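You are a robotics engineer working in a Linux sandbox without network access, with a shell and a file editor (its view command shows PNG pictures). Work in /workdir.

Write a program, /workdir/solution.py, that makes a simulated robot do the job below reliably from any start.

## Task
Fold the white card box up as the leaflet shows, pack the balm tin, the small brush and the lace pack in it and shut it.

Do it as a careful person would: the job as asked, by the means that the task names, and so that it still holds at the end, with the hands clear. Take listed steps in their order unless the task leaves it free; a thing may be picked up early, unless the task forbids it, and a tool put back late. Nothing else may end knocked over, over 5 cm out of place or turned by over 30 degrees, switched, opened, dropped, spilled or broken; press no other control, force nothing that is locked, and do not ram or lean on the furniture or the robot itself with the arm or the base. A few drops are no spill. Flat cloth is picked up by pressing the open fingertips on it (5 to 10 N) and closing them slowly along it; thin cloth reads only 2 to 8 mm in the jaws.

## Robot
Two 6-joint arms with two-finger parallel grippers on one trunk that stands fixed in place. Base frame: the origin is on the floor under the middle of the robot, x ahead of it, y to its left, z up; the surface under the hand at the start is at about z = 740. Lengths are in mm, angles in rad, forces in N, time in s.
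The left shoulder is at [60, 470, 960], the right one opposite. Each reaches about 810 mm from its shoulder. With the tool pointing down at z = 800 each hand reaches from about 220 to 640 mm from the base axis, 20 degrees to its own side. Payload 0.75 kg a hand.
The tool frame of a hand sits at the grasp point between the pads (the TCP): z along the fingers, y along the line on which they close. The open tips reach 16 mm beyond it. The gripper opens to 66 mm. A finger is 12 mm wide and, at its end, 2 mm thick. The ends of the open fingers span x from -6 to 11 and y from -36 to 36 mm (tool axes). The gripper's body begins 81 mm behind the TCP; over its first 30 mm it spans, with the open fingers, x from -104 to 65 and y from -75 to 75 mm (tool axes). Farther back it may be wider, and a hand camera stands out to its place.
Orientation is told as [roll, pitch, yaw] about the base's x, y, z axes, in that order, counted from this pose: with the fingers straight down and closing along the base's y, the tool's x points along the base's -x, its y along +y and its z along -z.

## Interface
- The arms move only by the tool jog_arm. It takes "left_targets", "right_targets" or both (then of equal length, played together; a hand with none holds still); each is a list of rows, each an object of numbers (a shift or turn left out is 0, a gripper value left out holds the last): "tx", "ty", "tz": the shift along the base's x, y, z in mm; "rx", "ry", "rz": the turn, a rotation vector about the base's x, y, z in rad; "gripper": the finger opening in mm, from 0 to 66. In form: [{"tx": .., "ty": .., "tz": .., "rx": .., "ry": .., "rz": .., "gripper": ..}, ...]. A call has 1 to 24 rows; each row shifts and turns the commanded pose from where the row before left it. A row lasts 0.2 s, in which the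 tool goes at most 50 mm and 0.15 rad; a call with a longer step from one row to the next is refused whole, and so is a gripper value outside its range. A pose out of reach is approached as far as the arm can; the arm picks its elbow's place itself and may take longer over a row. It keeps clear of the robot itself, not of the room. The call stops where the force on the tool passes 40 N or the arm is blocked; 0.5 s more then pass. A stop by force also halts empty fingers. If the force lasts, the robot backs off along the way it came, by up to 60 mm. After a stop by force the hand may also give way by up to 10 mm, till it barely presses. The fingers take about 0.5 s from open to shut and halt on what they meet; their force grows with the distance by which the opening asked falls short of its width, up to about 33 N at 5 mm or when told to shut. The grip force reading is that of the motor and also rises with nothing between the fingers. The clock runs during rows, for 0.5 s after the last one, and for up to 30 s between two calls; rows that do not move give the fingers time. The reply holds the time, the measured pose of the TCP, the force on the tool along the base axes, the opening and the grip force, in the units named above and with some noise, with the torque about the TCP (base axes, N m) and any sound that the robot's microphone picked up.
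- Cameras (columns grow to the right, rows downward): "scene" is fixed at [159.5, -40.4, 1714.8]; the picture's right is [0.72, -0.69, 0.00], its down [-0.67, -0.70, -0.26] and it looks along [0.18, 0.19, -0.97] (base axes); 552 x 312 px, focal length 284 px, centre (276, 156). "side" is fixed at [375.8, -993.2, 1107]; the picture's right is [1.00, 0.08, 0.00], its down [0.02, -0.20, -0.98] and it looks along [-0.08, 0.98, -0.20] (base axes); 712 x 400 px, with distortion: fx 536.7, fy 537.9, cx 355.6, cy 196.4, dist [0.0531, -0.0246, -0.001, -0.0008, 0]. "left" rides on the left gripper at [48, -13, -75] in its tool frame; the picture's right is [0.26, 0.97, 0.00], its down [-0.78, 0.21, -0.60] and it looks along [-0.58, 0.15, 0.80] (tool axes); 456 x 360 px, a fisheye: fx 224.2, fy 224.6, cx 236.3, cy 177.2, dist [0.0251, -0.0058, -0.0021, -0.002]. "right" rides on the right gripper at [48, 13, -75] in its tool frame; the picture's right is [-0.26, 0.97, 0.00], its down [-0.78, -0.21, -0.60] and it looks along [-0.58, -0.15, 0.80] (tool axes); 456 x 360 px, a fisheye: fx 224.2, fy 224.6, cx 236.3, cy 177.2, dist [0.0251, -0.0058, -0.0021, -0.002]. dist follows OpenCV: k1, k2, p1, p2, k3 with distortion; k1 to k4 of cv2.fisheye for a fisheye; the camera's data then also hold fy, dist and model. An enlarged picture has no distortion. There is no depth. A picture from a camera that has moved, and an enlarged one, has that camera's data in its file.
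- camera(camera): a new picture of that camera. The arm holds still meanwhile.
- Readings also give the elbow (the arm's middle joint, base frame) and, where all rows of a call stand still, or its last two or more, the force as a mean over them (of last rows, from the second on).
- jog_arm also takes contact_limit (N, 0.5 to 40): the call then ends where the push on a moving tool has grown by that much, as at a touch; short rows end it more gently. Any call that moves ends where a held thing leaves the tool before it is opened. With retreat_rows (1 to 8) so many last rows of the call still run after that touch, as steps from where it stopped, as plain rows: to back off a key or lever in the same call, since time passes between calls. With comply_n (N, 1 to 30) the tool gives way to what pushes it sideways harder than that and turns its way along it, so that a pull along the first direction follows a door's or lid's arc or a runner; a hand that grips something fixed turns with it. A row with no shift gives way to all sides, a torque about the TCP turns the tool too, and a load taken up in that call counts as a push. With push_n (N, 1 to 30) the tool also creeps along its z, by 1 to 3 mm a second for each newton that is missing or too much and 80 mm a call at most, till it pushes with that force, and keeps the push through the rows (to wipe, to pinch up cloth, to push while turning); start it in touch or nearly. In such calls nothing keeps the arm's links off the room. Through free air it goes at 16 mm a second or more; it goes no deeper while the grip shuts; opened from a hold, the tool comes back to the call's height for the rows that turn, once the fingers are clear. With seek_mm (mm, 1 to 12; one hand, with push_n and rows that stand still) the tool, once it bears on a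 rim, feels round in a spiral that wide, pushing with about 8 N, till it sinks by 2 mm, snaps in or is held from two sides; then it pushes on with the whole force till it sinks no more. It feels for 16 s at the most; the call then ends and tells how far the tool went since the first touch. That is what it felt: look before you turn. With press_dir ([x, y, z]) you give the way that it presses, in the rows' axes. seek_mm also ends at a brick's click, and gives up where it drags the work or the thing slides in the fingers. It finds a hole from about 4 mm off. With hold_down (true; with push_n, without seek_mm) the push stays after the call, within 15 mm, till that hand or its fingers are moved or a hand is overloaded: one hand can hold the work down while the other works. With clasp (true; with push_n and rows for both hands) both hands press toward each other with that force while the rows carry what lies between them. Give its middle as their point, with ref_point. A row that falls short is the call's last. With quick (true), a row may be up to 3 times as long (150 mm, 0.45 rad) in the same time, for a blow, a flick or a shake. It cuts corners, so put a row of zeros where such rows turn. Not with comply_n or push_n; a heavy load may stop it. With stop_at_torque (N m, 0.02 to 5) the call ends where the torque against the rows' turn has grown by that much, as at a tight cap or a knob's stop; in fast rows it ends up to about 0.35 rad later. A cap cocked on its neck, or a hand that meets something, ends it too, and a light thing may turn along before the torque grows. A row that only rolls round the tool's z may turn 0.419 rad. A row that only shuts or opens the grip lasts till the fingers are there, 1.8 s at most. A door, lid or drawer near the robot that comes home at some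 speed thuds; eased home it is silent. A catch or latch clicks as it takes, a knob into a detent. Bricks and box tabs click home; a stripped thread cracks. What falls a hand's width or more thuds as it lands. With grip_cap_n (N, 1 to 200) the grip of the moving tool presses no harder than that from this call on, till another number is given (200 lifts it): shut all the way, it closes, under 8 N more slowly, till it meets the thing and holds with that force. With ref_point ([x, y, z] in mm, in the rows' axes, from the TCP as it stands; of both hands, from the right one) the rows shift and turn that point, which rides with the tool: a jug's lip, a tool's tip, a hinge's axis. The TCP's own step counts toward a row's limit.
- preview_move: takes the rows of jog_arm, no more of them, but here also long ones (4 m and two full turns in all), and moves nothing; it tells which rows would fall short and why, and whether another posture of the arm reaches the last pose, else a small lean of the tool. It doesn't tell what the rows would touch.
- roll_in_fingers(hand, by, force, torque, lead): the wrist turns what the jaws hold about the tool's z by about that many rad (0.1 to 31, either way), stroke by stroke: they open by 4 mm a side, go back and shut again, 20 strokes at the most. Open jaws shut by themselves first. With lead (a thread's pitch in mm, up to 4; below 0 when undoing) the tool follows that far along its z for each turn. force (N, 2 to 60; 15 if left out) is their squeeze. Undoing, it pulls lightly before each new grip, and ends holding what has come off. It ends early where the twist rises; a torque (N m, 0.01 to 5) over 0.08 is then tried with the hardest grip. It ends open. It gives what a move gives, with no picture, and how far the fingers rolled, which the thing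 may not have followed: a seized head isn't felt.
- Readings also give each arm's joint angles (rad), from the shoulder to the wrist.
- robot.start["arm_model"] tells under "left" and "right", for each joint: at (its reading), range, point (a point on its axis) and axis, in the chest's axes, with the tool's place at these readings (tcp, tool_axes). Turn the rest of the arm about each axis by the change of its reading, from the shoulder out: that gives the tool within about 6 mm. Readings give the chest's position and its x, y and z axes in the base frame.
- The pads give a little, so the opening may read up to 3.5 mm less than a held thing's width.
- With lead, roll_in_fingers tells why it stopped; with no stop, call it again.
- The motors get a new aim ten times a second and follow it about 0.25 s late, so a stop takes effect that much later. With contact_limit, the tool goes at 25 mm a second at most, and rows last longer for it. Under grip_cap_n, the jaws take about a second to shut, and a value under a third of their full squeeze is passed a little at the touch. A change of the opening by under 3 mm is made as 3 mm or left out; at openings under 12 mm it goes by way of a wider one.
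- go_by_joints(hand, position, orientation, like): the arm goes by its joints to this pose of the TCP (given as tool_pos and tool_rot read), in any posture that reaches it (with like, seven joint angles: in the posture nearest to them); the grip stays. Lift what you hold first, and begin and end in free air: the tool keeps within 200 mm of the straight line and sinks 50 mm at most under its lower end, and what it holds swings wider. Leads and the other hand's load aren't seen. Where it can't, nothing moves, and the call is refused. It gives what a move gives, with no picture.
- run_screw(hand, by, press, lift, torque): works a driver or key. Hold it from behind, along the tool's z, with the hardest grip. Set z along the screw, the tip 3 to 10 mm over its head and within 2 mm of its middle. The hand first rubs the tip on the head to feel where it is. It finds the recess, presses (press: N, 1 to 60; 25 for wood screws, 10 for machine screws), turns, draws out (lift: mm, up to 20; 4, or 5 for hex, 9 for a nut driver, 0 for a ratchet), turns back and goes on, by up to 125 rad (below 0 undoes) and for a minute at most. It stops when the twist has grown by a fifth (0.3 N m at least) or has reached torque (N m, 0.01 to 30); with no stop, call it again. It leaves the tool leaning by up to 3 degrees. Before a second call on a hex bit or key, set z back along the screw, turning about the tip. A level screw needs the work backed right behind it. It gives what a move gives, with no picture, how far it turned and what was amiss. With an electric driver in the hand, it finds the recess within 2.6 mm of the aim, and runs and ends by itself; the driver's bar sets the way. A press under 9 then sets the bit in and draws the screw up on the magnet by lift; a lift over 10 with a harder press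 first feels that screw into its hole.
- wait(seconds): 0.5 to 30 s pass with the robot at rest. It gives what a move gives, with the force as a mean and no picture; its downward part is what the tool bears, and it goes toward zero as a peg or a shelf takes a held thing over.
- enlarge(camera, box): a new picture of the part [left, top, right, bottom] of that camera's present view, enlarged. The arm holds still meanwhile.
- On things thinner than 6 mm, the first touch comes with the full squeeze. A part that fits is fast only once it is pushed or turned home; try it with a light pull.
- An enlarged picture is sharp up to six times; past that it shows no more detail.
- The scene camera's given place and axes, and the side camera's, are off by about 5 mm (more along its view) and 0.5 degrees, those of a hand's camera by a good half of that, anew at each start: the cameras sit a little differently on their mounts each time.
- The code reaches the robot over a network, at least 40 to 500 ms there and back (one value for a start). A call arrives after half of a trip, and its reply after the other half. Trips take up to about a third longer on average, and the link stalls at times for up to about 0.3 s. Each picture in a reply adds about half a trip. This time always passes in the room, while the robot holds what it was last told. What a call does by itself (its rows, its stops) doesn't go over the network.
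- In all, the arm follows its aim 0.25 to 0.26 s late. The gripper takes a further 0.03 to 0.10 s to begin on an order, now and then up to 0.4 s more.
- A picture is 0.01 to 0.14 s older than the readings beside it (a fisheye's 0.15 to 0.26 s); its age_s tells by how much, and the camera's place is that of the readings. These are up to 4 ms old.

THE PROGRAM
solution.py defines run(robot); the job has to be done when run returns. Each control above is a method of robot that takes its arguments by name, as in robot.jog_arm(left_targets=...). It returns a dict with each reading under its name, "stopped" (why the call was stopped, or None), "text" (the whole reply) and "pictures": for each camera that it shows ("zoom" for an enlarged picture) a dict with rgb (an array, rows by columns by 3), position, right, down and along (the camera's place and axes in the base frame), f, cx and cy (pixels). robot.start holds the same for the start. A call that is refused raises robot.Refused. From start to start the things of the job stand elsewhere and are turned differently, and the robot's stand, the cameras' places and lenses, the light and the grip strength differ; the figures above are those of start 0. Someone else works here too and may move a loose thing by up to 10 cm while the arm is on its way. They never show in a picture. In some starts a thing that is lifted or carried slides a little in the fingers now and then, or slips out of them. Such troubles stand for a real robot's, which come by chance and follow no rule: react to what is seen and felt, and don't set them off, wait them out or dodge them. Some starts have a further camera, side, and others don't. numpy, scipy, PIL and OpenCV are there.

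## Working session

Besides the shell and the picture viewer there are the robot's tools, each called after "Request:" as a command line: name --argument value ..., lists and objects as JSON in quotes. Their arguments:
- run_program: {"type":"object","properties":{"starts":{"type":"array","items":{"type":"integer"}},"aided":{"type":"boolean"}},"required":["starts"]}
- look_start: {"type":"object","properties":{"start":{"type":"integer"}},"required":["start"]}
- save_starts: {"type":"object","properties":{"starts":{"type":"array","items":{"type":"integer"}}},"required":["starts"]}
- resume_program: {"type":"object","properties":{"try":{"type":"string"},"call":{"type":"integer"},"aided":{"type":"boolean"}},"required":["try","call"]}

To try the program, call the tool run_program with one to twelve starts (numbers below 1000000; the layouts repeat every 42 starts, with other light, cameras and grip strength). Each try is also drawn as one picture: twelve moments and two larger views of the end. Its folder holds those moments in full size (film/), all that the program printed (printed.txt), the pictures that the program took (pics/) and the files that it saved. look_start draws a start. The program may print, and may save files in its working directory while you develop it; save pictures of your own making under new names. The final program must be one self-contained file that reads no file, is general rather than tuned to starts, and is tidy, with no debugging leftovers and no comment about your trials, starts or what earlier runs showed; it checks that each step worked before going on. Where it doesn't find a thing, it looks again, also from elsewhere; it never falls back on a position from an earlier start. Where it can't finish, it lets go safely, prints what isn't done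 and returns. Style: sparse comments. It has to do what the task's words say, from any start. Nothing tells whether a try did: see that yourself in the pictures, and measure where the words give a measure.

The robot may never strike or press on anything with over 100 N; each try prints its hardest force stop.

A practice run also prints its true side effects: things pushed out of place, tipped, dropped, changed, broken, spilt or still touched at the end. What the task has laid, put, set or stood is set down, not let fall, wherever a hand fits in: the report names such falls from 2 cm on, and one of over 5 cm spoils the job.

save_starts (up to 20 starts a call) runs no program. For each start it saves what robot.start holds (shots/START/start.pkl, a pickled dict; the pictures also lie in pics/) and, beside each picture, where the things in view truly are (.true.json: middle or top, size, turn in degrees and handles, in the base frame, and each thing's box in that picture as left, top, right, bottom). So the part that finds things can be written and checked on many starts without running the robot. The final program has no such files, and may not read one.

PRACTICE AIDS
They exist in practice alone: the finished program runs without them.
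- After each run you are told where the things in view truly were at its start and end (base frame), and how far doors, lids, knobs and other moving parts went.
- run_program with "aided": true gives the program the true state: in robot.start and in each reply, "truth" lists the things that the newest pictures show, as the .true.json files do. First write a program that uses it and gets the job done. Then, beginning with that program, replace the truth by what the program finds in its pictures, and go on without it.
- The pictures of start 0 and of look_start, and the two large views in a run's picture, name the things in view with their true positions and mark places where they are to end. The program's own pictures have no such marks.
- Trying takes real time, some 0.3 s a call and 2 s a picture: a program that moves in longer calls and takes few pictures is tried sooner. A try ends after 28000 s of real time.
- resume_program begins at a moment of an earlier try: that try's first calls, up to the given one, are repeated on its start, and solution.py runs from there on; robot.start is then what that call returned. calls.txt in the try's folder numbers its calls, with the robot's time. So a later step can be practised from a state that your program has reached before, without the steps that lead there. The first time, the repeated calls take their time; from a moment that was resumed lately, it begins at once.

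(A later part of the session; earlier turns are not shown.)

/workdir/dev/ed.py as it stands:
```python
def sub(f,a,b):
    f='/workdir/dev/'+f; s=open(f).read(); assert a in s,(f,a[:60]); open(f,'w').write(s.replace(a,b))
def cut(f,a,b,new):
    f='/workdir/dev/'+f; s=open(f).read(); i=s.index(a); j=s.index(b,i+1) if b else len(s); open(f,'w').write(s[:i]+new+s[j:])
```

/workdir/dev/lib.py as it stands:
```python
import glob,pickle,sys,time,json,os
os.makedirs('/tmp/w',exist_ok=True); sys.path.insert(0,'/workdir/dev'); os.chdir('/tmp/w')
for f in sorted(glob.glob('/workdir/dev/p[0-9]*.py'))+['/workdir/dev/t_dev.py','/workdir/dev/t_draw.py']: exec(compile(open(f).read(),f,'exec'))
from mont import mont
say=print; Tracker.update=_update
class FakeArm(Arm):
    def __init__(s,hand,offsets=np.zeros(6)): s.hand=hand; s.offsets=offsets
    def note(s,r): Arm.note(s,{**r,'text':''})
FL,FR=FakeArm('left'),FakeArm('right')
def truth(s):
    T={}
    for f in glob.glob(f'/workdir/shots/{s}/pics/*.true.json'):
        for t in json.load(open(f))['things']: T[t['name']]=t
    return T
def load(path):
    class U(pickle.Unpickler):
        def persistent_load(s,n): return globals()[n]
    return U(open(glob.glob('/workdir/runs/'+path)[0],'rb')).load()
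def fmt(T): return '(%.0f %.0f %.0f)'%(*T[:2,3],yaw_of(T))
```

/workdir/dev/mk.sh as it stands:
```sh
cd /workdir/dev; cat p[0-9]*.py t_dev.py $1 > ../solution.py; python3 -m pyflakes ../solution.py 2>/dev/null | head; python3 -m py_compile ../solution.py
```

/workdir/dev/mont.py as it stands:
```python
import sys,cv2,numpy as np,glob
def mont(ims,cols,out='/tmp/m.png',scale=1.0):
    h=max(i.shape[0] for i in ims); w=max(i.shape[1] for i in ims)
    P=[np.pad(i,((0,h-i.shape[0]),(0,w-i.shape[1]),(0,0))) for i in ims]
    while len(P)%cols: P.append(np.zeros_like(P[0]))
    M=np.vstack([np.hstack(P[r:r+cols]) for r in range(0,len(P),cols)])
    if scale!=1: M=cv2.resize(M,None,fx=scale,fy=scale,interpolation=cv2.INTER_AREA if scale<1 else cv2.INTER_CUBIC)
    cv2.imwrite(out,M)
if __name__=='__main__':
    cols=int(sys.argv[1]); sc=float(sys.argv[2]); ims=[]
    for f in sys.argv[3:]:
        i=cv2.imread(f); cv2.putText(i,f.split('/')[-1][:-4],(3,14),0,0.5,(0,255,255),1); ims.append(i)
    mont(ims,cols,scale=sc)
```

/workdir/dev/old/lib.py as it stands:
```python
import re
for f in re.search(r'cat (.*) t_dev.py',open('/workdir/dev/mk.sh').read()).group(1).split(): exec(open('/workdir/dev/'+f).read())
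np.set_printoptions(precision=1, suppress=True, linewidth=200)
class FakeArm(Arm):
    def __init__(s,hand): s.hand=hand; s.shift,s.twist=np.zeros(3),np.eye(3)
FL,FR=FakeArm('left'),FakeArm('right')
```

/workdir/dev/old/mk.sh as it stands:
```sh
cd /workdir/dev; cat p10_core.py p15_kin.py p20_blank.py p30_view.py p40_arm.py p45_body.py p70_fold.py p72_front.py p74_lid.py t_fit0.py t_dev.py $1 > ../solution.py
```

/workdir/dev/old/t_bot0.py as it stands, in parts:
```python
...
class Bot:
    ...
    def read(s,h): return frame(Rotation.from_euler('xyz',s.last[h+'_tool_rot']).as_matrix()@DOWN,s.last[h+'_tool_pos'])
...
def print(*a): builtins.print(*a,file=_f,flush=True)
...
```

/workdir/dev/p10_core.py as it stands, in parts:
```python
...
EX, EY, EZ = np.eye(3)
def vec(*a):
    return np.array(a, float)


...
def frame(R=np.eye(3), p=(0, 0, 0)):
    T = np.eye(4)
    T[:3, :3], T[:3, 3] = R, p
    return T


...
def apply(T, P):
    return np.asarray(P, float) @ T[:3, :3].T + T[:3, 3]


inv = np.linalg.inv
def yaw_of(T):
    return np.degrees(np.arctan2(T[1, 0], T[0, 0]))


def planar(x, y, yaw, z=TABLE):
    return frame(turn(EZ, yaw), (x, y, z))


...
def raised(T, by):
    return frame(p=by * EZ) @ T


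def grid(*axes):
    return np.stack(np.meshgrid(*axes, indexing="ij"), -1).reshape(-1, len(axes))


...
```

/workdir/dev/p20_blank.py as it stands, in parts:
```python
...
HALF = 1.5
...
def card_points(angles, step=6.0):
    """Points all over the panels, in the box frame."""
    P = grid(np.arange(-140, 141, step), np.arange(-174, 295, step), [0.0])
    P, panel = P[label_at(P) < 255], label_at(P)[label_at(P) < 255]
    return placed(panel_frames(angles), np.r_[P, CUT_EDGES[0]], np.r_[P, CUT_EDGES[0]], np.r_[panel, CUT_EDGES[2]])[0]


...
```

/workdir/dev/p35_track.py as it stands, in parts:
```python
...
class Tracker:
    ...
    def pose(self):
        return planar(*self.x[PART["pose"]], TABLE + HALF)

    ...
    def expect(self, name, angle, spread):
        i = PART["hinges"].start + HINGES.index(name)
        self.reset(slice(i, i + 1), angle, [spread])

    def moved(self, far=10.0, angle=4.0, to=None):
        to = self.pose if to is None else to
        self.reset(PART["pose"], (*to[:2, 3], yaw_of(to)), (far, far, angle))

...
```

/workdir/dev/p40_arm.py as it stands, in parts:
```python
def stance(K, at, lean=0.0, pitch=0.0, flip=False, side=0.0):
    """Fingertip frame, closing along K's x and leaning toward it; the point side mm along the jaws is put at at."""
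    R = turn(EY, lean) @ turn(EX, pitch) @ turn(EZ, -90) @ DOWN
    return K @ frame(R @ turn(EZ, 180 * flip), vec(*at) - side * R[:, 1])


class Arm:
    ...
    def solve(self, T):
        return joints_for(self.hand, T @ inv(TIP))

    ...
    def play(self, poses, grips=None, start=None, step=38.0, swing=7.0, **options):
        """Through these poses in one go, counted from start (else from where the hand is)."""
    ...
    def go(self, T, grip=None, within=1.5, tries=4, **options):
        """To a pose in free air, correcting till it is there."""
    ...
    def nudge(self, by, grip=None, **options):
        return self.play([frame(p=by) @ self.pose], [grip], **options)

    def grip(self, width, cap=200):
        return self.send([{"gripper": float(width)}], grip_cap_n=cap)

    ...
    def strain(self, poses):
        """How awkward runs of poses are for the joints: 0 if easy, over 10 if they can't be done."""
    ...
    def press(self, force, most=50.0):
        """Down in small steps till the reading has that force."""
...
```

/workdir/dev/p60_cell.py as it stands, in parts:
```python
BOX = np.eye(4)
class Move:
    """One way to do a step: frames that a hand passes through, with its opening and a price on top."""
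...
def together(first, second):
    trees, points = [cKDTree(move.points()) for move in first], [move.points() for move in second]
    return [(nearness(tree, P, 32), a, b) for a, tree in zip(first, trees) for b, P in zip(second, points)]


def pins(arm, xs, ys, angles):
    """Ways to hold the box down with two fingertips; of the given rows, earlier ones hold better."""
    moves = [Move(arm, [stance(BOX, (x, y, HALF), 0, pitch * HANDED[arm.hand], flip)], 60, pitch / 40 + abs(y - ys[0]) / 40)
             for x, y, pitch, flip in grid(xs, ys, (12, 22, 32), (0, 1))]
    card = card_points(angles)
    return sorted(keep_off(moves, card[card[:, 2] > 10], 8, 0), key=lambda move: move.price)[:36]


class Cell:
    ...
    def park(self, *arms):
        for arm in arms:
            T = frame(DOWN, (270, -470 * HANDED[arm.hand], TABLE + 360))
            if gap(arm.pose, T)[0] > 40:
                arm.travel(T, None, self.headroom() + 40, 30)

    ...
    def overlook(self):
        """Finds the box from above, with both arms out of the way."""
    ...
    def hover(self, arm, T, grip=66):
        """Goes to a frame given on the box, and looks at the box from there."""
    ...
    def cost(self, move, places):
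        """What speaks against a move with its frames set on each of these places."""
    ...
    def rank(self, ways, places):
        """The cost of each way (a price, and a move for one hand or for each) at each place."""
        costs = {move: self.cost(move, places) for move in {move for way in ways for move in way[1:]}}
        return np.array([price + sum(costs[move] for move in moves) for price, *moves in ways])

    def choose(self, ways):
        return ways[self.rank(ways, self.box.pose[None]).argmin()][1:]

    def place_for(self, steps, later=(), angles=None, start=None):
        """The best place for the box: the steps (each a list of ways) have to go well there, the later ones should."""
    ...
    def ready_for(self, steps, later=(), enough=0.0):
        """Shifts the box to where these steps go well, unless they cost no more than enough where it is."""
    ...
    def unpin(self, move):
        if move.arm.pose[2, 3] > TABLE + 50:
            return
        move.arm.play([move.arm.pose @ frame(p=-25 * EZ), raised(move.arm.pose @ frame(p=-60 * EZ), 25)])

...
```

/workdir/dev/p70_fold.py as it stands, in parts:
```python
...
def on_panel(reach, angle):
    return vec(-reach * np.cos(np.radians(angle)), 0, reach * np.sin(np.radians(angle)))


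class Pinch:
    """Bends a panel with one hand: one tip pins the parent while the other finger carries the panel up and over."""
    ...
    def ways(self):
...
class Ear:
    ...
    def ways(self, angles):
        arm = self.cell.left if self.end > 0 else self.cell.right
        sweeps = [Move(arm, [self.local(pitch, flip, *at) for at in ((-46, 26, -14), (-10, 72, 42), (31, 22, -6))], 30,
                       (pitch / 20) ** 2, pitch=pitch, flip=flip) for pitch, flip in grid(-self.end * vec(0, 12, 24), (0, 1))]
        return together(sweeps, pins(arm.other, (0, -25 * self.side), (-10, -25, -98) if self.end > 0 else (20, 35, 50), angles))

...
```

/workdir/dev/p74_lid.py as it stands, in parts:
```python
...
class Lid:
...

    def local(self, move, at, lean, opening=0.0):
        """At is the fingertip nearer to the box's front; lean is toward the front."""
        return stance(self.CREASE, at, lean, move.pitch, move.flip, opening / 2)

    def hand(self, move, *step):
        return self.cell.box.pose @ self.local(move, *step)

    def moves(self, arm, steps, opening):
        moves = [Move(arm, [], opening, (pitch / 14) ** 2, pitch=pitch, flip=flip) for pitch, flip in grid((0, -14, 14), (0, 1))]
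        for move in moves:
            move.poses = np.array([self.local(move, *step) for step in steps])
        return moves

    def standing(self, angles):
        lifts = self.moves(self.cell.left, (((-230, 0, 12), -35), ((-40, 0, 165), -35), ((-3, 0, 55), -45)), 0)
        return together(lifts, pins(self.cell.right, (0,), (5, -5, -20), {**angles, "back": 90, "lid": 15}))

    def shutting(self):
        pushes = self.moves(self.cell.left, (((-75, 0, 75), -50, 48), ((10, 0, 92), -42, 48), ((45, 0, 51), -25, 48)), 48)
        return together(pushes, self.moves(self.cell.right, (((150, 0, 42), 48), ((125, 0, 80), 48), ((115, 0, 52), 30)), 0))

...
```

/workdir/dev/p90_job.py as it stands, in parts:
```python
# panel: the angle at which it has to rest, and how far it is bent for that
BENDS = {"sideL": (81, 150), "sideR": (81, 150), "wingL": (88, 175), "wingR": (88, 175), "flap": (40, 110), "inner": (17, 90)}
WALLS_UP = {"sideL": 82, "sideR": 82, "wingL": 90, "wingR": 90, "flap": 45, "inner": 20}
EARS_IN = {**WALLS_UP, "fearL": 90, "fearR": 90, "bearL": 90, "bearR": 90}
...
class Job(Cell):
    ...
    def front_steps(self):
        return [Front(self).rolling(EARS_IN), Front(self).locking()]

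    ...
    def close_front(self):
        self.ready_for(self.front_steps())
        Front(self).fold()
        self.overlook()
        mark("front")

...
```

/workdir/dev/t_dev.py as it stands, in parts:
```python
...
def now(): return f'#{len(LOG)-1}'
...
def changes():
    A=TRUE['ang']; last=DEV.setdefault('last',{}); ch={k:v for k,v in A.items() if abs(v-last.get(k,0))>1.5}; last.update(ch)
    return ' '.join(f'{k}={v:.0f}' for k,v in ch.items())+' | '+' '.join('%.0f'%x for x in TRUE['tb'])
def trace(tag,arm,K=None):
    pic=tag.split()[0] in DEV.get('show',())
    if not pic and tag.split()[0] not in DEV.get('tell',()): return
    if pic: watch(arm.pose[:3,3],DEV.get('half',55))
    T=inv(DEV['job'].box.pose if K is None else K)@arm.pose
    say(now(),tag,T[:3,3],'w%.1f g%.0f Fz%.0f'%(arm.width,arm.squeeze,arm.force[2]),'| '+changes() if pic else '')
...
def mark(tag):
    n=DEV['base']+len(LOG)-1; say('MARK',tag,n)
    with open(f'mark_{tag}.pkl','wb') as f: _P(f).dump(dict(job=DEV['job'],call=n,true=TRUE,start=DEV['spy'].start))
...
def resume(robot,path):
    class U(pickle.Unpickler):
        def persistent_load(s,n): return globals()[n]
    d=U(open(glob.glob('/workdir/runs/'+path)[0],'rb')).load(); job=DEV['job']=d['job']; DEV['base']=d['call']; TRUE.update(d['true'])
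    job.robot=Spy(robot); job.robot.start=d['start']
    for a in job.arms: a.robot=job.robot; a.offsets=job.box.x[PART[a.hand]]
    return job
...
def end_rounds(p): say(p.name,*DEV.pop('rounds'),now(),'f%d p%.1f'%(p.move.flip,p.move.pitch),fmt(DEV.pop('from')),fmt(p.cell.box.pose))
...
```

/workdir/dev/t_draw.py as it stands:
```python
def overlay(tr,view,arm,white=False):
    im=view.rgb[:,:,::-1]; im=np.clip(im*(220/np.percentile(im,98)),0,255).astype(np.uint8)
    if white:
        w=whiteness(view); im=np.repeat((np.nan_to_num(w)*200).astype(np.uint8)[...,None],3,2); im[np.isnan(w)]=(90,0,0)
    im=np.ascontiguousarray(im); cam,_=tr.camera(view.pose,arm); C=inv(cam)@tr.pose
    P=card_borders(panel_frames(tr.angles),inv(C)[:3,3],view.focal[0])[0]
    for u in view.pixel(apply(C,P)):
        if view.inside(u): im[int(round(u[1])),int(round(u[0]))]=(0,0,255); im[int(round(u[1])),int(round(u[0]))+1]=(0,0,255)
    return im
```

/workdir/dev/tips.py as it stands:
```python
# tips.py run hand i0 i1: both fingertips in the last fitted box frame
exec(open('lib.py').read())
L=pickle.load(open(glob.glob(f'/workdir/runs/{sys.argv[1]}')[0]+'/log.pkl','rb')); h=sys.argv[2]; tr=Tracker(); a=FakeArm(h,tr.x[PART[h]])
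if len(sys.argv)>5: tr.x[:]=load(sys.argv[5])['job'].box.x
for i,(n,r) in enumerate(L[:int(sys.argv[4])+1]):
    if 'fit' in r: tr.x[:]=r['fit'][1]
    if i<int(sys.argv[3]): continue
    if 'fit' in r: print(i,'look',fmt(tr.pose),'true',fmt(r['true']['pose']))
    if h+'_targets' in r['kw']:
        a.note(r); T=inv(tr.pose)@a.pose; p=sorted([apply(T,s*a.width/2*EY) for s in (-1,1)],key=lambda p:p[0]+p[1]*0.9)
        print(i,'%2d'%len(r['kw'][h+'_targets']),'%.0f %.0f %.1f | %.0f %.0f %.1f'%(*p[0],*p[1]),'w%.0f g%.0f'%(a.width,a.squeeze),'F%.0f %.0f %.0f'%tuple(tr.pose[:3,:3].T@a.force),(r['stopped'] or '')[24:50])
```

Request:
resume_program --try "049_start12" --call 1272 --aided true

```text
start 12: the program ran to its end; ended at 1766 s after 159 calls; force stops 0; side effects: none; picture: runs/050_start12/film.png
truly, at the start (base frame, mm): white card box middle [392.0, 300.0, 741.0], turned -7.0 degrees; balm tin middle [303.0, -1.0, 750.0], turned -113.0 degrees; white card box inside top [392.0, 302.0, 743.0], turned -7.0 degrees; small brush middle [383.0, -189.0, 750.0], turned -138.0 degrees; lace pack middle [504.0, -46.0, 749.0], turned 39.0 degrees; white card box back wall middle [404.0, 395.0, 741.0], turned to -0.0 degrees (shut 90.0, open 0.0); white card box left side middle [277.0, 313.0, 741.0], turned to 0.0 degrees (shut 90.0, open 0.0); white card box left back ear middle [288.0, 409.0, 741.0], turned to 0.0 degrees (shut 90.0, open 0.0); white card box front wall middle [381.0, 204.0, 741.0], turned to -0.0 degrees (shut 90.0, open 0.0); white card box right side middle [508.0, 286.0, 741.0], turned to 0.0 degrees (shut 90.0, open 0.0); white card box right back ear middle [519.0, 381.0, 741.0], turned to 0.0 degrees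 (shut 90.0, open 0.0); white card box wall top middle [378.0, 177.0, 741.0], turned to -0.0 degrees (shut 90.0, open 0.0); white card box lid middle [414.0, 486.0, 741.0], turned to 0.0 degrees (shut 90.0, open 0.0); white card box left front ear middle [266.0, 217.0, 741.0], turned to -0.0 degrees (shut 90.0, open 0.0); white card box inner wall middle [374.0, 149.0, 741.0], turned to 0.0 degrees (shut 90.0, open 0.0); white card box right front ear middle [496.0, 189.0, 741.0], turned to -0.0 degrees (shut 90.0, open 0.0)
truly, at the end (base frame, mm): white card box middle [326.0, 99.0, 742.0], turned 2.0 degrees; balm tin middle [480.0, -207.0, 750.0], turned -15.0 degrees; white card box inside top [326.0, 101.0, 743.0], turned 2.0 degrees; small brush middle [355.0, -221.0, 750.0], turned 0.0 degrees; lace pack middle [552.0, -115.0, 749.0], turned 58.0 degrees; white card box lid flap middle [317.0, 364.0, 758.0], turned to 56.6 degrees (shut 90.0, open 0.0); brown cream jar middle [320.0, -355.0, 760.0], turned -90.0 degrees; white cream jar middle [395.0, -355.0, 760.0], turned -90.0 degrees; white card box left lid wing middle [234.0, 286.0, 760.0], turned to 93.5 degrees (shut 90.0, open 0.0); blue cream dauber middle [320.0, -285.0, 769.0], turned -90.0 degrees; white card box lid middle [320.0, 286.0, 742.0], turned to 0.0 degrees (shut 90.0, open 0.0); black cream dauber middle [395.0, -285.0, 769.0], turned -90.0 degrees; white card box right lid wing middle [406.0, 292.0, 760.0], turned to 91.2 degrees (shut 90.0, open 0.0); black cream jar middle [470.0, -355.0, 760.0], turned -90.0 degrees
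truly, parts that move: white card box back wall turns from 90 (shut) to 0 (open) degrees: -0 at the start, -1.3 to 9.5 on the way, -0 at the end; white card box left side turns from 90 (shut) to 0 (open) degrees: 0 at the start, 0 to 91.9 on the way, 82.2 at the end; white card box left back ear turns from 90 (shut) to 0 (open) degrees: 0 at the start, 0 to 167.3 on the way, 89.6 at the end; white card box front wall turns from 90 (shut) to 0 (open) degrees: -0 at the start, -0.1 to 46.5 on the way, 13.1 at the end; white card box right side turns from 90 (shut) to 0 (open) degrees: 0 at the start, 0 to 88.6 on the way, 81.9 at the end; white card box right back ear turns from 90 (shut) to 0 (open) degrees: 0 at the start, -0.8 to 168.2 on the way, 86.8 at the end; white card box wall top turns from 90 (shut) to 0 (open) degrees: -0 at the start, -0.3 to 14 on the way, -0.3 at the end; white card box lid turns from 90 (shut) to 0 (open) degrees: 0 at the start, -0.4 to 0.1 on the way, 0 at the end
```

```bash
cd /workdir/dev; tail -n +2 ../runs/050_start12/out.txt | cut -c1-150; python3 tips.py 050_start12 right 30 110 049_start12/mark_bearR.pkl | cut -c1-90
```

```text
#0 shift (374 66 -8) (335 105 0) 9.0
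#16 look l ok 96/129 err 14 2 -2 bearR 80/87?2
#21 look l BAD 47/182 err 14 2 -2 bearR 80/87?2
#21 look l BAD 100/176 err 14 2 -2 bearR 80/87?2
#24 look s ok 383/464 err 11 2 0 fearL 100/90?2
#27 look l ok 135/196 err 10 3 -0 flap 30/57?4 fearL 100/90?2
#42 under [ -54.4 -172.4    3.3] w0.0 g25 Fz6 | inner=25 flap=57 sideR=79 fearR=90 bearR=87 wingR=91 sideL=82 fearL=90 bearL=90 wingL=94 | 328 99 742 
#44 raised [ -49.7 -153.6   26.4] w5.6 g0 Fz-3 | top=10 inner=50 | 331 103 741 1 0
#46 raised [ -52.5 -136.4   50.7] w17.8 g0 Fz-5 | front=12 top=12 inner=59 back=2 | 330 102 744 0 2
#48 raised [ -53.3 -111.6   75.2] w31.5 g0 Fz0 | front=21 inner=80 back=10 | 329 103 753 0 10
#50 raised [-61.4 -90.9  73.3] w44.4 g0 Fz2 | front=46 back=4 | 329 102 746 0 4
#52 raised [-60.4 -77.3  64.4] w58.4 g1 Fz5 | front=35 top=8 inner=74 back=-0 | 329 102 741 0 0
#54 over 62 [-60.5 -71.1  60. ] w58.4 g0 Fz6 | top=10 inner=90 | 329 102 741 0 0
#56 over 72 [-60.5 -67.6  55.2] w58.1 g1 Fz6 | front=33 inner=105 | 329 102 741 0 0
#58 over 82 [-57.3 -63.7  50.3] w58.4 g1 Fz6 | front=32 inner=121 | 330 102 741 0 0
#60 over 92 [-53.6 -63.8  43.8] w58.1 g0 Fz7 | front=24 inner=131 | 330 102 741 0 0
#62 over 102 [-51.  -61.9  39.7] w53.2 g0 Fz6 | top=8 inner=139 | 330 102 741 0 0
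#64 over 112 [-50.5 -56.9  35.6] w46.5 g0 Fz5 | front=26 inner=146 | 330 102 741 0 0
#66 over 122 [-52.1 -56.7  31.5] w39.2 g0 Fz4 | front=23 inner=150 | 330 102 741 0 0
#69 over 132 [-57.4 -56.6  27.8] w35.3 g0 Fz4 | front=17 top=6 | 326 104 742 -1 0
#71 over 142 [-57.7 -58.5  24.8] w30.1 g0 Fz4 | front=14 | 326 105 742 -1 0
#73 over 152 [-57.9 -61.1  21.3] w25.9 g0 Fz4 | front=12 inner=153 | 326 105 742 -1 0
#75 over 162 [-57.4 -63.9  20.4] w21.0 g0 Fz3 |  | 326 106 742 -1 0
#78 squeezed [-56.7 -66.9  14.8] w2.1 g19 Fz3 | front=16 sideL=86 fearL=88 | 323 103 742 1 0
#98 ridge [ 78.8 -68.5  52.5] w0.0 g26 Fz9 | fearR=85 | 323 103 742 1 0
#112 ridge [ 76.7 -75.1  51. ] w0.0 g26 Fz16 | top=1 inner=91 sideR=84 fearR=64 | 324 102 743 1 1
#125 ridge [ 78.8 -78.7  50.7] w0.0 g26 Fz21 | fearR=61 | 325 101 745 1 3
#136 ridge [ 80.1 -81.5  50.7] w0.0 g26 Fz26 | front=14 fearR=58 | 327 100 746 1 4
#150 ridge [ 81.6 -86.8  49.5] w0.0 g26 Fz32 | front=11 fearR=52 | 329 100 751 0 8
#159 look s ok 286/437 err 11 3 0 front 93/13?3 top 79/-0?2 inner 100/85?2 fearR 90/72?2
MARK front 1431
34 24 -60 -261 153.8 | -60 -261 153.8 w0 g25 F-3 -4 1 
35  5 -58 -193 108.1 | -58 -193 108.1 w0 g26 F-4 -4 2 
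36  2 -53 -180 73.3 | -53 -180 73.3 w0 g26 F0 0 3 
37 look (337 102 0) true (328 99 0)
38  2 -56 -186 11.8 | -56 -186 11.8 w0 g25 F0 1 3 
39  1 -60 -178 1.4 | -60 -178 1.4 w0 g26 F-2 -4 2 
40  1 -56 -174 3.6 | -56 -174 3.6 w0 g25 F-4 -4 3 
41  2 -54 -172 3.3 | -54 -172 3.3 w0 g25 F-7 -17 6 
43  3 -50 -156 25.4 | -50 -151 27.5 w6 g0 F0 -5 -3 
45  3 -53 -145 47.3 | -52 -128 54.0 w18 g0 F2 -3 -5 
47  3 -53 -126 69.2 | -53 -97 81.2 w32 g0 F-2 -9 0 
49  3 -61 -111 64.8 | -62 -70 81.8 w44 g0 F-3 -9 2 
51  3 -60 -104 53.5 | -61 -50 75.3 w58 g1 F-5 -11 5 
53  1 -60 -98 49.1 | -61 -44 70.9 w58 g0 F-4 -10 6 
55  1 -60 -95 44.4 | -61 -41 66.1 w58 g1 F-6 -10 6 
57  1 -57 -91 39.4 | -57 -37 61.3 w58 g1 F-7 -9 6 
59  1 -54 -91 33.1 | -53 -37 54.6 w58 g0 F-5 -9 7 
61  1 -51 -87 29.7 | -51 -37 49.6 w53 g0 F-4 -8 6 
63  1 -50 -78 26.7 | -51 -35 44.6 w46 g0 F-4 -8 5 
65  1 -52 -75 24.4 | -52 -38 38.6 w39 g0 F-2 -8 4 
68  1 -57 -74 23.1 | -57 -40 32.5 w35 g0 F-3 -8 4 
70  1 -58 -73 22.2 | -58 -44 27.5 w30 g0 F-3 -8 4 
72  1 -58 -74 20.3 | -58 -48 22.3 w26 g0 F-4 -7 4 
74  1 -57 -74 20.4 | -57 -53 20.3 w21 g0 F-5 -10 3 
76  1 -57 -71 15.3 | -57 -61 15.3 w10 g1 F3 9 4 
77  1 -57 -68 14.8 | -57 -66 14.8 w2 g19 F2 8 3 
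```

```bash
cd /workdir/dev; cp p72_front.py old/p72_front_a.py; cat > p72_front.py <<'E'
LOCKED = {"front": 90, "top": 79, "inner": 100, "sideL": 89, "sideR": 89, "fearL": 90, "fearR": 90}


def on_front(front, over, along, out=HALF):
    """A point on the inner wall's outer face, in the front crease's frame."""
    return (on_panel(49, front) + on_panel(6.9, front + over / 2) + on_panel(along, front + over)
            + on_panel(out, front + over - 90))


class Front:
    """Raises the front wall, rolls the inner wall over the ears and presses its tabs home."""
    CREASE = planar(-52, -71.5, 90, 0)

    def __init__(self, cell):
        self.cell, self.arm, self.helper = cell, cell.right, cell.left

    def local(self, at, lean, opening=0.0):
        return stance(self.CREASE, at, lean, 0, True, opening / 2)

    def hand(self, *step):
        return self.cell.box.pose @ self.local(*step)

    def rolling(self, angles):
        roll = Move(self.arm, [self.local(*step) for step in (((-68, 0, 20), -30), ((0, 0, 78), -5), ((-55, 0, 22), -40),
                                                              ((33, 0, 40), -20, 36))], 30)
        return together([roll], pins(self.helper, (-15, 15, 40), (0, 12, 25), angles))

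    def locking(self):
        presses = [Move(self.helper, [stance(BOX, (79, -66, 52), lean, pitch, True)], 0, (10 - lean) / 10 + (pitch + 20) ** 2 / 100)
                   for lean, pitch in grid((10, 3), (-20, -30))]
        return together([Move(self.arm, [self.local((8.5, 0, 18), 0, 10)], 10)], presses)

    def follow(self, steps):
        """Steps of (place of the inner tip, lean, opening)."""
        self.arm.play([self.hand(*step) for step in steps], [step[2] for step in steps], step=16, grip_cap_n=30)

    def lift_wall(self, front, over):
        """Takes the inner wall between the pads, and with it breaks the front wall's crease."""
        arm, slope = self.arm, np.clip(front + over, 60, 100)

        def holding(angle, along=24.0):
            upright = np.interp(angle, (front, 93), (slope, 87))
            return self.hand(on_front(angle, upright - angle, along, 0), upright - 90)
        aside = frame(p=self.cell.box.pose[:3, 1] * (front + over - slope) / 3)
        arm.go(aside @ holding(front, 70), 44, 4)
        arm.go(aside @ holding(front, 27), within=2.5, tries=3)
        arm.play([holding(front)] * 2, [20, 6])
        arm.grip(0, 30)
        trace("under", arm)
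        for angles in np.array_split(np.linspace(front, 93, 13)[1:], 4):
            arm.play([holding(angle) for angle in angles])
            trace("lifted", arm)
        arm.go(holding(93), within=3, tries=1)
        trace("lifted", arm)
        arm.play([holding(angle) for angle in (80, 65, 50)])
        arm.play([holding(50)] * 2 + [holding(50, 75)], [36] * 3)

    def raise_wall(self, front, over):
        def pushing(angle):
            return on_panel(49, angle) + on_panel(HALF, angle - 90) - on_panel(12, max(71, angle)), -40, 0
        arm, at = self.arm, pushing(front)[0]
        clear = min(at[0], on_front(front, over, 47.6)[0] + 15) - 20
        arm.go(self.hand((clear - 15, 0, at[2] + 25), -40), 0, 5, 2)
        arm.go(self.hand((clear, 0, at[2]), -40), within=3, tries=3)
        self.follow([pushing(angle) for angle in np.linspace(front, 90, 7)])
        trace("raised", arm)
        self.follow([(vec(-1, 0, 52), -42, 0)] + [(on_front(89, max(over, 30) + more, along), -45, opening)
                                                  for more, along, opening in ((0, 8, 12), (4, 18, 30), (10, 28, 48))])
        trace("raised", arm)

    def tip(self):
        return apply(inv(self.cell.box.pose @ self.CREASE) @ self.arm.pose, -EY * self.arm.width / 2)

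    def roll_over(self, pin):
        """One finger rolls the inner wall down while the other backs the front wall; True if they end on three layers."""
        arm = self.arm
        for over in range(62, 165, 10):
            at = on_front(89, over, np.interp(over, (60, 90), (28, 33)))
            lean = np.interp(over, (60, 90, 120, 160), (-45, -32, -20, 0))
            opening = (at[0] + np.interp(over, (65, 90), (12, 3))) / np.cos(np.radians(lean))
            for _ in range(4):
                self.follow([(at, lean, opening)])
                if self.tip()[2] < at[2] + 4 or arm.force[2] > 28:
                    break
            trace("over %d" % over, arm)
            if over == 122:
                self.cell.unpin(pin)
        self.follow([((8.5, 0, 18), 0, 10)])
        arm.grip(0, 12)
        trace("squeezed", arm)
        return arm.width > 4.5

    def lock(self, press):
        helper, T = self.helper, self.cell.box.pose @ press.poses[0]
        helper.go(T @ frame(p=-90 * EZ), 0, 6, 2)
        helper.go(raised(T, 11), 0, 2)
        for force in (14, 22, 30):
            helper.press(force, 20)
            trace("ridge", helper)
        helper.play([T @ frame(p=-70 * EZ)])

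    def fold(self, rounds=5):
        cell, box, pin = self.cell, self.cell.box, None
        for _ in range(rounds):
            if pin is None:
                cell.ready_for([self.rolling(box.angles), self.locking()])
                _, pin = cell.choose(self.rolling(box.angles))
                cell.park(self.arm)
                cell.pin(pin)
            cell.hover(self.arm, self.local((-113, 0, 80), -15), 44)
            front, over = box.angles["front"], box.angles["top"] + box.angles["inner"]
            say(now(), "front est %.0f %.0f" % (front, over), changes())
            if not cell.holding(pin):
                cell.unpin(pin)
                pin = None
            elif front < 30 or over > 65:
                self.lift_wall(front, over)
                box.moved(5, 2)
                box.expect("front", 35, 15)
                box.expect("inner", 35, 20)
            else:
                self.raise_wall(front, over)
                if self.roll_over(pin):
                    self.lock(cell.choose(self.locking())[1])
                self.arm.grip(50)
                self.arm.nudge(70 * EZ)
                for name, angle in LOCKED.items():
                    box.expect(name, angle, 3)
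                cell.overlook()
                return


E
cat > e3.py <<'E'
@guarded
def run(robot):
    j=resume(robot,'049_start12/mark_bearR.pkl'); DEV['cam']='scene'; DEV['show']=('under','lifted','raised','over','squeezed','ridge')
    j.box.expect('top',0,0.3); j.box.expect('inner',22,10)
    p=Pinch(j,'inner'); p.fold(42,110,[]); end_rounds(p); mark('inner2')
    Front(j).fold(); mark('front')
E
sh mk.sh e3.py; cat > d12.py <<'E'
exec(open('lib.py').read())
j=load('049_start12/mark_bearR.pkl')['job']
F=Front(j); ways=F.rolling(EARS_IN); P=j.place_for([ways,F.locking()]); print(fmt(P),DEV['total'])
r=j.rank(ways,P[None])[:,0]
for i in np.argsort(r)[:6]: w=ways[i]; print('%.1f near %.1f price %.1f'%(r[i],w[0],w[2].price),w[2].poses[0][:3,3],w[2].poses[0][:3,2],w[2].poses[0][:3,0], j.cost(w[1],P[None]))
print(fmt(j.place_for([Pinch(j,'inner').ways()])),DEV['total'])
E
python3 d12.py
```

```text
(380 75 -27) 24.608362
10.8 near 0.4 price 3.1 [40.  25.   1.5] [ 0.  -0.2 -1. ] [ 0.  -1.   0.2] [7.4]
13.3 near 0.0 price 5.9 [40.  12.   1.5] [ 0.  -0.5 -0.8] [ 0.  -0.8  0.5] [7.4]
14.2 near 0.0 price 6.8 [40.  25.   1.5] [ 0.  -0.4 -0.9] [ 0.  -0.9  0.4] [7.4]
14.3 near 0.0 price 6.9 [-15.   12.    1.5] [ 0.  -0.5 -0.8] [ 0.  -0.8  0.5] [7.4]
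14.4 near 0.3 price 6.8 [15.  25.   1.5] [ 0.  -0.4 -0.9] [ 0.  -0.9  0.4] [7.4]
14.8 near 4.6 price 2.8 [15.  25.   1.5] [ 0.  -0.2 -1. ] [ 0.  -1.   0.2] [7.4]
(380 90 -45) 2.144647
```

```bash
cd /workdir/dev; cat > d12.py <<'E'
exec(open('lib.py').read())
j=load('049_start12/mark_bearR.pkl')['job']; print(j.bench.front)
F=Front(j); ways=F.rolling(EARS_IN); lock=F.locking()
for p in [(380,75,-27),(335,105,0),(335,75,0),(335,45,0),(300,75,0),(335,75,-18),(335,75,18)]:
    P=planar(*p,741.5)[None]; r=j.rank(ways,P)[:,0]; w=ways[r.argmin()]; m=w[1]
    print(p,'%.1f near %.1f pin %.1f'%(r.min(),w[0],j.cost(w[2],P)[0]),w[2].poses[0][:2,3],'roll',np.array([j.cost(Move(m.arm,[T],30),P)[0] for T in m.poses]),np.array([m.arm.strain(P@T[None]) for T in m.poses]),'lock',j.rank(lock,P).min().round(1), 'room',j.bench.at(j.bench.room,apply(P[0],card_points(j.box.angles))).min())
print(FR.solve(planar(335,75,0,741.5)@m.poses))
E
python3 d12.py
```

```text
205.0
(380, 75, -27) 10.8 near 0.4 pin 3.1 [40. 25.] roll [ 7.   0.  10.5  0. ] [6.7 0.  6.1 0. ] lock 12.2 room 39.0
(335, 105, 0) 109.3 near 0.4 pin 3.1 [40. 25.] roll [9.2 0.  0.3 0. ] [9.2 0.  0.3 0. ] lock 4.3 room 42.0
(335, 75, 0) 267.6 near 0.4 pin 3.1 [40. 25.] roll [19.4  0.   0.1  0. ] [19.4  0.   0.1  0. ] lock 3.9 room 42.0
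(335, 45, 0) 256.7 near 0.4 pin 3.1 [40. 25.] roll [6.7 0.  0.  0. ] [6.7 0.  0.  0. ] lock 4.9 room 42.0
(300, 75, 0) 291.1 near 0.4 pin 3.1 [40. 25.] roll [14.5  0.   4.6  0. ] [14.2  0.   0.3  0. ] lock 3.9 room 6.0
(335, 75, -18) 370.0 near 0.4 pin 3.1 [40. 25.] roll [20.3  0.  38.3  0. ] [8.4 0.  3.5 0. ] lock 5.2 room 12.0
(335, 75, 18) 150.6 near 0.4 pin 3.1 [40. 25.] roll [6.6 0.  0.  0. ] [6.6 0.  0.  0. ] lock 3.9 room -18.0
[[ 0.9  0.5  2.   1.1  0.3  3.1]
 [ 1.1  0.7  1.3  0.   1.1 -2. ]
 [ 0.9  0.5  2.1  1.7  0.4  2.5]
 [ 1.1  0.7  1.6  0.3  0.6 -2.3]]
```

```bash
cd /workdir/dev; cat > /tmp/e.py <<'E'
exec(open('/workdir/dev/ed.py').read())
f='p72_front.py'
cut(f,'    def local(self','    def follow(','''    def local(self, move, at, lean, opening=0.0):
        return stance(self.CREASE, at, lean, -move.pitch * lean, move.flip, opening / 2)

    def hand(self, *step):
        return self.cell.box.pose @ self.local(self.move, *step)

    def ways(self, angles):
        """The rolling hand's move, with the other hand's hold on the floor and its press on the wall's top."""
        holds, ways = pins(self.helper, (-15, 15, 40), (0, 12, 25), angles)[:14], []
        presses = [Move(self.helper, [stance(BOX, (79, -66, 52), lean, pitch, True)], 0, (10 - lean) / 10 + (pitch + 20) ** 2 / 100)
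                   for lean, pitch in grid((10, 3), (-20, -30))]
        for pitch, flip in grid((0, 0.3, 0.6), (0, 1)):
            roll = Move(self.arm, [], 30, 2 * pitch, pitch=pitch, flip=flip)
            roll.poses = np.array([self.local(roll, *step) for step in (
                ((-68, 0, 20), -30), ((0, 0, 78), -5), ((-55, 0, 22), -40), ((33, 0, 40), -20, 36), ((8.5, 0, 18), 0, 10))])
            ways += [(first + second, roll, hold, press) for first, _, hold in together([roll], holds)
                     for second, _, press in together([Move(self.arm, roll.poses[-1:], 10)], presses)]
        return ways

''')
sub(f,'''                cell.ready_for([self.rolling(box.angles), self.locking()])
                _, pin = cell.choose(self.rolling(box.angles))''','''                cell.ready_for([self.ways(box.angles)])
                self.move, pin, press = cell.choose(self.ways(box.angles))''')
sub(f,'self.local((-113, 0, 80), -15), 44)','self.local(self.move, (-113, 0, 80), -15), 44)')
sub(f,'self.lock(cell.choose(self.locking())[1])','self.lock(press)')
sub(f,'''@ self.arm.pose, -EY * self.arm.width / 2)''','''@ self.arm.pose, (1 - 2 * self.move.flip) * EY * self.arm.width / 2)''')
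sub('p90_job.py','[Front(self).rolling(EARS_IN), Front(self).locking()]','[Front(self).ways(EARS_IN)]')
sub('p90_job.py','''        self.ready_for(self.front_steps())
        Front(self).fold()
        self.overlook()
''','''        Front(self).fold()
''')
sub('p90_job.py','"inner": (17, 90)}','"inner": (42, 110)}')
sub('p90_job.py','"inner": 20}','"inner": 50}')
E
python3 /tmp/e.py; cat > d12.py <<'E'
exec(open('lib.py').read())
j=load('049_start12/mark_bearR.pkl')['job']
F=Front(j); ways=F.ways(EARS_IN); B=j.place_for([ways]); print(fmt(B),DEV['total'])
for p in [(*B[:2,3],yaw_of(B)),(335,105,0),(335,75,0),(335,45,0),(380,75,0),(335,75,-18)]:
    P=planar(*p,741.5)[None]; r=j.rank(ways,P)[:,0]; w=ways[r.argmin()]; m=w[1]
    print(fmt(P[0]),'%.1f near %.1f pin %.1f press %.1f roll %.1f'%(r.min(),w[0],j.cost(w[2],P)[0],j.cost(w[3],P)[0],j.cost(m,P)[0]),w[2].poses[0][:2,3],m.pitch,m.flip,w[3].poses[0][:3,2],np.array([m.arm.strain(P@T[None]) for T in m.poses]))
E
python3 d12.py
```

```text
(365 75 9) 27.902796
(365 75 9) 26.3 near 25.6 pin 0.6 press 0.2 roll 0.0 [-15.   0.] 0.0 0.0 [-0.2 -0.3 -0.9] [0. 0. 0. 0. 0.]
(335 105 0) 26.7 near 25.6 pin 0.6 press 0.0 roll 0.5 [-15.   0.] 0.0 0.0 [-0.2 -0.3 -0.9] [0.4 0.  0.2 0.  0.5]
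(335 75 0) 26.6 near 25.6 pin 0.6 press 0.0 roll 0.5 [-15.   0.] 0.0 0.0 [-0.2 -0.3 -0.9] [0.5 0.  0.1 0.  0. ]
(335 45 0) 27.6 near 25.6 pin 0.6 press 1.0 roll 0.5 [-15.   0.] 0.0 0.0 [-0.2 -0.5 -0.9] [0.5 0.  0.  0.  0. ]
(380 75 0) 27.8 near 25.6 pin 0.6 press 1.5 roll 0.2 [-15.   0.] 0.0 0.0 [-0.2 -0.5 -0.9] [0.  0.  0.  0.  0.2]
(335 75 -18) 28.9 near 26.4 pin 0.6 press 0.7 roll 1.2 [-15.   0.] 0.6 0.0 [-0.  -0.3 -0.9] [0. 0. 0. 0. 0.]
```

```bash
cd /workdir/runs; grep -l "click" */out.txt | head; for f in $(grep -l "click" */out.txt | head -3); do echo $f; grep -n -B14 -A3 click $f | cut -c1-175 | head -40; done
```

```text
040_start2/out.txt
040_start2/out.txt
24-#78 squeezed [ 3.6 58.4 13.9] w8.5 g13 Fz9 | front=91 top=58 inner=121 | 359 93 742 -9 0
25-    front 90.6 top 57.7 inner 121.4 sideL 87.6 sideR 81.6 fearL 90.0 fearR 90.0
26-24.873987769641513
27-#82 near [ 82.1 -38.8  84.4] w0.0 g7 Fz1 | top=60 inner=120 sideR=88 | 359 92 742 -9 0
28-#87 above [ 78.4 -64.3  58.7] w0.0 g7 Fz-0 |  | 359 92 742 -9 0
29-MARK above call 1115
30-#100 press [ 80.  -65.4  54.5] w0.0 g7 Fz8 |  | 359 92 742 -9 1
31-    front 90.5 top 60.8 inner 118.7 sideL 88.0 sideR 88.0 fearL 90.0 fearR 90.0
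32-#109 press [ 80.3 -65.7  54.2] w0.0 g7 Fz14 | top=63 inner=117 | 361 91 744 -10 2
33-    front 90.4 top 62.8 inner 116.8 sideL 88.1 sideR 88.1 fearL 89.9 fearR 89.9
34-#118 press [ 80.1 -66.6  53.8] w0.0 g6 Fz20 | top=65 inner=115 | 363 89 744 -10 2
35-    front 90.2 top 65.0 inner 114.8 sideL 88.1 sideR 88.1 fearL 89.8 fearR 89.8
36-#130 press [ 79.9 -67.7  53. ] w0.0 g6 Fz26 | top=72 inner=109 | 367 86 745 -11 3
37-    front 89.9 top 71.5 inner 108.6 sideL 88.4 sideR 88.4 fearL 89.6 fearR 89.6
38:#139 TEXT ['heard: click, click']
39-#142 press [ 80.4 -67.   52.2] w0.0 g6 Fz33 | top=80 inner=100 sideL=89 | 370 83 745 -12 3
40-    front 89.6 top 80.2 inner 100.2 sideL 88.8 sideR 88.8 fearL 89.6 fearR 89.6
41-#145 let go [ 4.4 58.1 11.3] w29.7 g0 Fz1 | front=90 | 367 84 741 -10 0
```

```bash
cd /workdir/dev; cat > /tmp/e.py <<'E'
exec(open('/workdir/dev/ed.py').read())
f='p72_front.py'
sub(f,'''    CREASE = planar(-52, -71.5, 90, 0)
''','')
cut(f,'    def local(self','    def follow(','''    def local(self, move, at, lean, opening=0.0):
        return stance(move.crease, at, lean, -move.pitch * lean, move.flip, opening / 2)

    def hand(self, *step):
        return self.cell.box.pose @ self.local(self.move, *step)

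    def ways(self, angles):
        """The rolling hand's move, with the other hand's hold on the floor and its press on the wall's top."""
        ways = []
        for side, flip, pitches in ((1, 0, (0, 0.3)), (-1, 1, (0.6, 0.9)), (-1, 0, (0,))):
            holds = pins(self.helper, -side * vec(-15, 15, 40), (0, 12, 25), angles)[:14]
            presses = [Move(self.helper, [stance(BOX, (-79 * side, -66, 52), -side * lean, pitch, True)], 0,
                            (10 - lean) / 10 + (pitch + 15) ** 2 / 150) for lean, pitch in grid((10, 3), (-20, -30, -42))]
            for pitch in pitches:
                roll = Move(self.arm, [], 30, 2 * pitch, pitch=pitch, flip=flip, crease=planar(54 * side, -71.5, 90, 0))
                roll.poses = np.array([self.local(roll, *step) for step in (
                    ((-68, 0, 20), -30), ((0, 0, 78), -5), ((-55, 0, 22), -40), ((33, 0, 40), -20, 36), ((8.5, 0, 18), 0, 10))])
                ways += [(first + second, roll, hold, press) for first, _, hold in together([roll], holds)
                         for second, _, press in together([Move(self.arm, roll.poses[-1:], 10)], presses)]
        return ways

''')
sub(f,'self.cell.box.pose @ self.CREASE','self.cell.box.pose @ self.move.crease')
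E
python3 /tmp/e.py; cat > d12.py <<'E'
exec(open('lib.py').read())
for src in ['049_start12/mark_bearR.pkl','048_start0/mark_room.pkl','048_start6/mark_room.pkl']:
  j=load(src)['job']
  F=Front(j); allw=F.ways(EARS_IN); print(src,j.bench.front)
  for key in [(54,0),(-54,1),(-54,0)]:
    ways=[w for w in allw if (w[1].crease[0,3],w[1].flip)==key]; B=j.place_for([ways],(),EARS_IN)
    P=B[None]; r=j.rank(ways,P)[:,0]; w=ways[r.argmin()]; m=w[1]
    print(key,fmt(P[0]),'%.1f %.1f near %.1f pin %.1f press %.1f roll %.1f'%(DEV['total'],r.min(),w[0],j.cost(w[2],P)[0],j.cost(w[3],P)[0],j.cost(m,P)[0]),w[2].poses[0][:2,3],m.pitch,w[3].poses[0][:3,2],np.array([m.arm.strain(P@T[None]) for T in m.poses]))
E
python3 d12.py
```

```text
049_start12/mark_bearR.pkl 205.0
(54, 0) (350 30 -9) 18.5 16.8 near 16.1 pin 0.6 press 0.2 roll 0.0 [15.  0.] 0 [ 0.2 -0.3 -0.9] [0. 0. 0. 0. 0.]
(-54, 1) (380 135 9) 33.5 31.7 near 16.5 pin 0.6 press 0.2 roll 14.4 [15.  0.] 0.9 [-0.2 -0.3 -0.9] [ 6.3  7.9 12.6 10.3  9.9]
(-54, 0) (350 75 9) 29.2 27.5 near 26.8 pin 0.6 press 0.2 roll 0.0 [15.  0.] 0 [-0.2 -0.3 -0.9] [0. 0. 0. 0. 0.]
048_start0/mark_room.pkl 199.0
(54, 0) (350 30 -9) 19.2 16.8 near 16.1 pin 0.6 press 0.2 roll 0.0 [15.  0.] 0 [ 0.2 -0.3 -0.9] [0. 0. 0. 0. 0.]
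(-54, 1) (380 135 9) 33.6 31.7 near 16.5 pin 0.6 press 0.2 roll 14.4 [15.  0.] 0.9 [-0.2 -0.3 -0.9] [ 6.3  7.9 12.6 10.3  9.9]
(-54, 0) (350 75 9) 29.7 27.5 near 26.8 pin 0.6 press 0.2 roll 0.0 [15.  0.] 0 [-0.2 -0.3 -0.9] [0. 0. 0. 0. 0.]
048_start6/mark_room.pkl 292.0
(54, 0) (380 45 -27) 20.6 17.6 near 16.1 pin 0.6 press 0.2 roll 0.9 [15.  0.] 0.3 [ 0.2 -0.3 -0.9] [0.2 0.  0.  0.  0.1]
(-54, 1) (380 135 9) 34.2 31.7 near 16.5 pin 0.6 press 0.2 roll 14.4 [15.  0.] 0.9 [-0.2 -0.3 -0.9] [ 6.3  7.9 12.6 10.3  9.9]
(-54, 0) (365 75 9) 30.6 27.7 near 26.8 pin 0.6 press 0.3 roll 0.0 [15.  0.] 0 [-0.2 -0.3 -0.9] [0. 0. 0. 0. 0.]
```

```bash
cd /workdir/dev; cat > /tmp/e.py <<'E'
exec(open('/workdir/dev/ed.py').read())
f='p72_front.py'
sub(f,'angles)[:14]','angles)')
sub(f,'''                ways += [(first + second, roll, hold, press) for first, _, hold in together([roll], holds)
''','''                pairs = sorted(together([Move(self.arm, roll.poses[:-1], 30)], holds), key=lambda pair: pair[0] + pair[2].price)
                ways += [(first + second, roll, hold, press) for first, _, hold in pairs[:8]
''')
E
python3 /tmp/e.py; python3 d12.py
```

```text
049_start12/mark_bearR.pkl 205.0
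(54, 0) (350 30 -9) 8.9 7.2 near 3.9 pin 3.1 press 0.2 roll 0.0 [-40.  25.] 0 [ 0.2 -0.3 -0.9] [0. 0. 0. 0. 0.]
(-54, 1) (380 135 9) 26.5 24.7 near 4.2 pin 5.9 press 0.2 roll 14.4 [40. 12.] 0.9 [-0.2 -0.3 -0.9] [ 6.3  7.9 12.6 10.3  9.9]
(-54, 0) (350 75 9) 18.9 17.3 near 14.6 pin 2.6 press 0.2 roll 0.0 [40.  0.] 0 [-0.2 -0.3 -0.9] [0. 0. 0. 0. 0.]
048_start0/mark_room.pkl 199.0
(54, 0) (350 30 -9) 9.6 7.2 near 3.9 pin 3.1 press 0.2 roll 0.0 [-40.  25.] 0 [ 0.2 -0.3 -0.9] [0. 0. 0. 0. 0.]
(-54, 1) (380 135 9) 26.6 24.7 near 4.2 pin 5.9 press 0.2 roll 14.4 [40. 12.] 0.9 [-0.2 -0.3 -0.9] [ 6.3  7.9 12.6 10.3  9.9]
(-54, 0) (335 90 9) 19.4 17.3 near 14.6 pin 2.6 press 0.2 roll 0.0 [40.  0.] 0 [-0.2 -0.3 -0.9] [0. 0. 0. 0. 0.]
048_start6/mark_room.pkl 292.0
(54, 0) (380 45 -27) 10.6 7.7 near 3.6 pin 3.1 press 0.2 roll 0.9 [-40.  25.] 0.3 [ 0.2 -0.3 -0.9] [0.2 0.  0.  0.  0.1]
(-54, 1) (380 135 9) 27.2 24.7 near 4.2 pin 5.9 press 0.2 roll 14.4 [40. 12.] 0.9 [-0.2 -0.3 -0.9] [ 6.3  7.9 12.6 10.3  9.9]
(-54, 0) (365 75 9) 20.3 17.5 near 14.6 pin 2.6 press 0.3 roll 0.0 [40.  0.] 0 [-0.2 -0.3 -0.9] [0. 0. 0. 0. 0.]
```

```bash
cd /workdir/dev; cat > /tmp/e.py <<'E'
exec(open('/workdir/dev/ed.py').read())
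f='p72_front.py'
cut(f,'''presses its tabs home."""''','    def follow(','''presses its tabs home."""
    CREASE = planar(56, -71.5, 90, 0)

    def __init__(self, cell):
        self.cell, self.arm, self.helper = cell, cell.right, cell.left

    def local(self, move, at, lean, opening=0.0):
        return stance(self.CREASE, at, lean, -move.pitch * lean, False, opening / 2)

    def hand(self, *step):
        return self.cell.box.pose @ self.local(self.move, *step)

    def ways(self, angles):
        """The rolling hand's move, with the other hand's hold on the floor and its press on the wall's top."""
        holds, ways = pins(self.helper, (-15, -25, -35), (0, 12, 25), angles), []
        presses = [Move(self.helper, [stance(BOX, (-79, -66, 52), -lean, pitch, True)], 0, (10 - lean) / 10 + (pitch + 15) ** 2 / 150)
                   for lean, pitch in grid((10, 3), (-20, -30))]
        for pitch in (0, 0.3):
            roll = Move(self.arm, [], 30, 2 * pitch, pitch=pitch)
            roll.poses = np.array([self.local(roll, *step) for step in (
                ((-68, 0, 20), -30), ((0, 0, 78), -8), ((-55, 0, 22), -40), ((33, 0, 40), -20, 36), ((8.5, 0, 18), 0, 10))])
            pairs = sorted(together([Move(self.arm, roll.poses[:-1], 30)], holds), key=lambda pair: pair[0] + pair[2].price)
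            ways += [(first + second, roll, hold, press) for first, _, hold in pairs[:8]
                     for second, _, press in together([Move(self.arm, roll.poses[-1:], 10)], presses)]
        return ways

''')
sub(f,'self.cell.box.pose @ self.move.crease) @ self.arm.pose, (1 - 2 * self.move.flip) * EY','self.cell.box.pose @ self.CREASE) @ self.arm.pose, EY')
sub(f,'(slope, 87)','(slope, 83)')
E
python3 /tmp/e.py; sh mk.sh e3.py; sed -i 's/for key in .*/for key in [0]:/; s/ways=\[w for w in allw if [^;]*;/ways=allw;/' d12.py; python3 d12.py
```

```text
049_start12/mark_bearR.pkl 205.0
0 (350 45 -18) 7.0 5.4 near 4.0 pin 0.6 press 0.2 roll 0.6 [-35.   0.] 0.3 [ 0.2 -0.3 -0.9] [0. 0. 0. 0. 0.]
048_start0/mark_room.pkl 199.0
0 (320 45 -9) 7.7 5.4 near 4.0 pin 0.6 press 0.2 roll 0.6 [-35.   0.] 0.3 [ 0.2 -0.3 -0.9] [0. 0. 0. 0. 0.]
048_start6/mark_room.pkl 292.0
0 (380 45 -27) 8.6 5.6 near 4.0 pin 0.6 press 0.2 roll 0.8 [-35.   0.] 0.3 [ 0.2 -0.3 -0.9] [0.2 0.  0.  0.  0.2]
```

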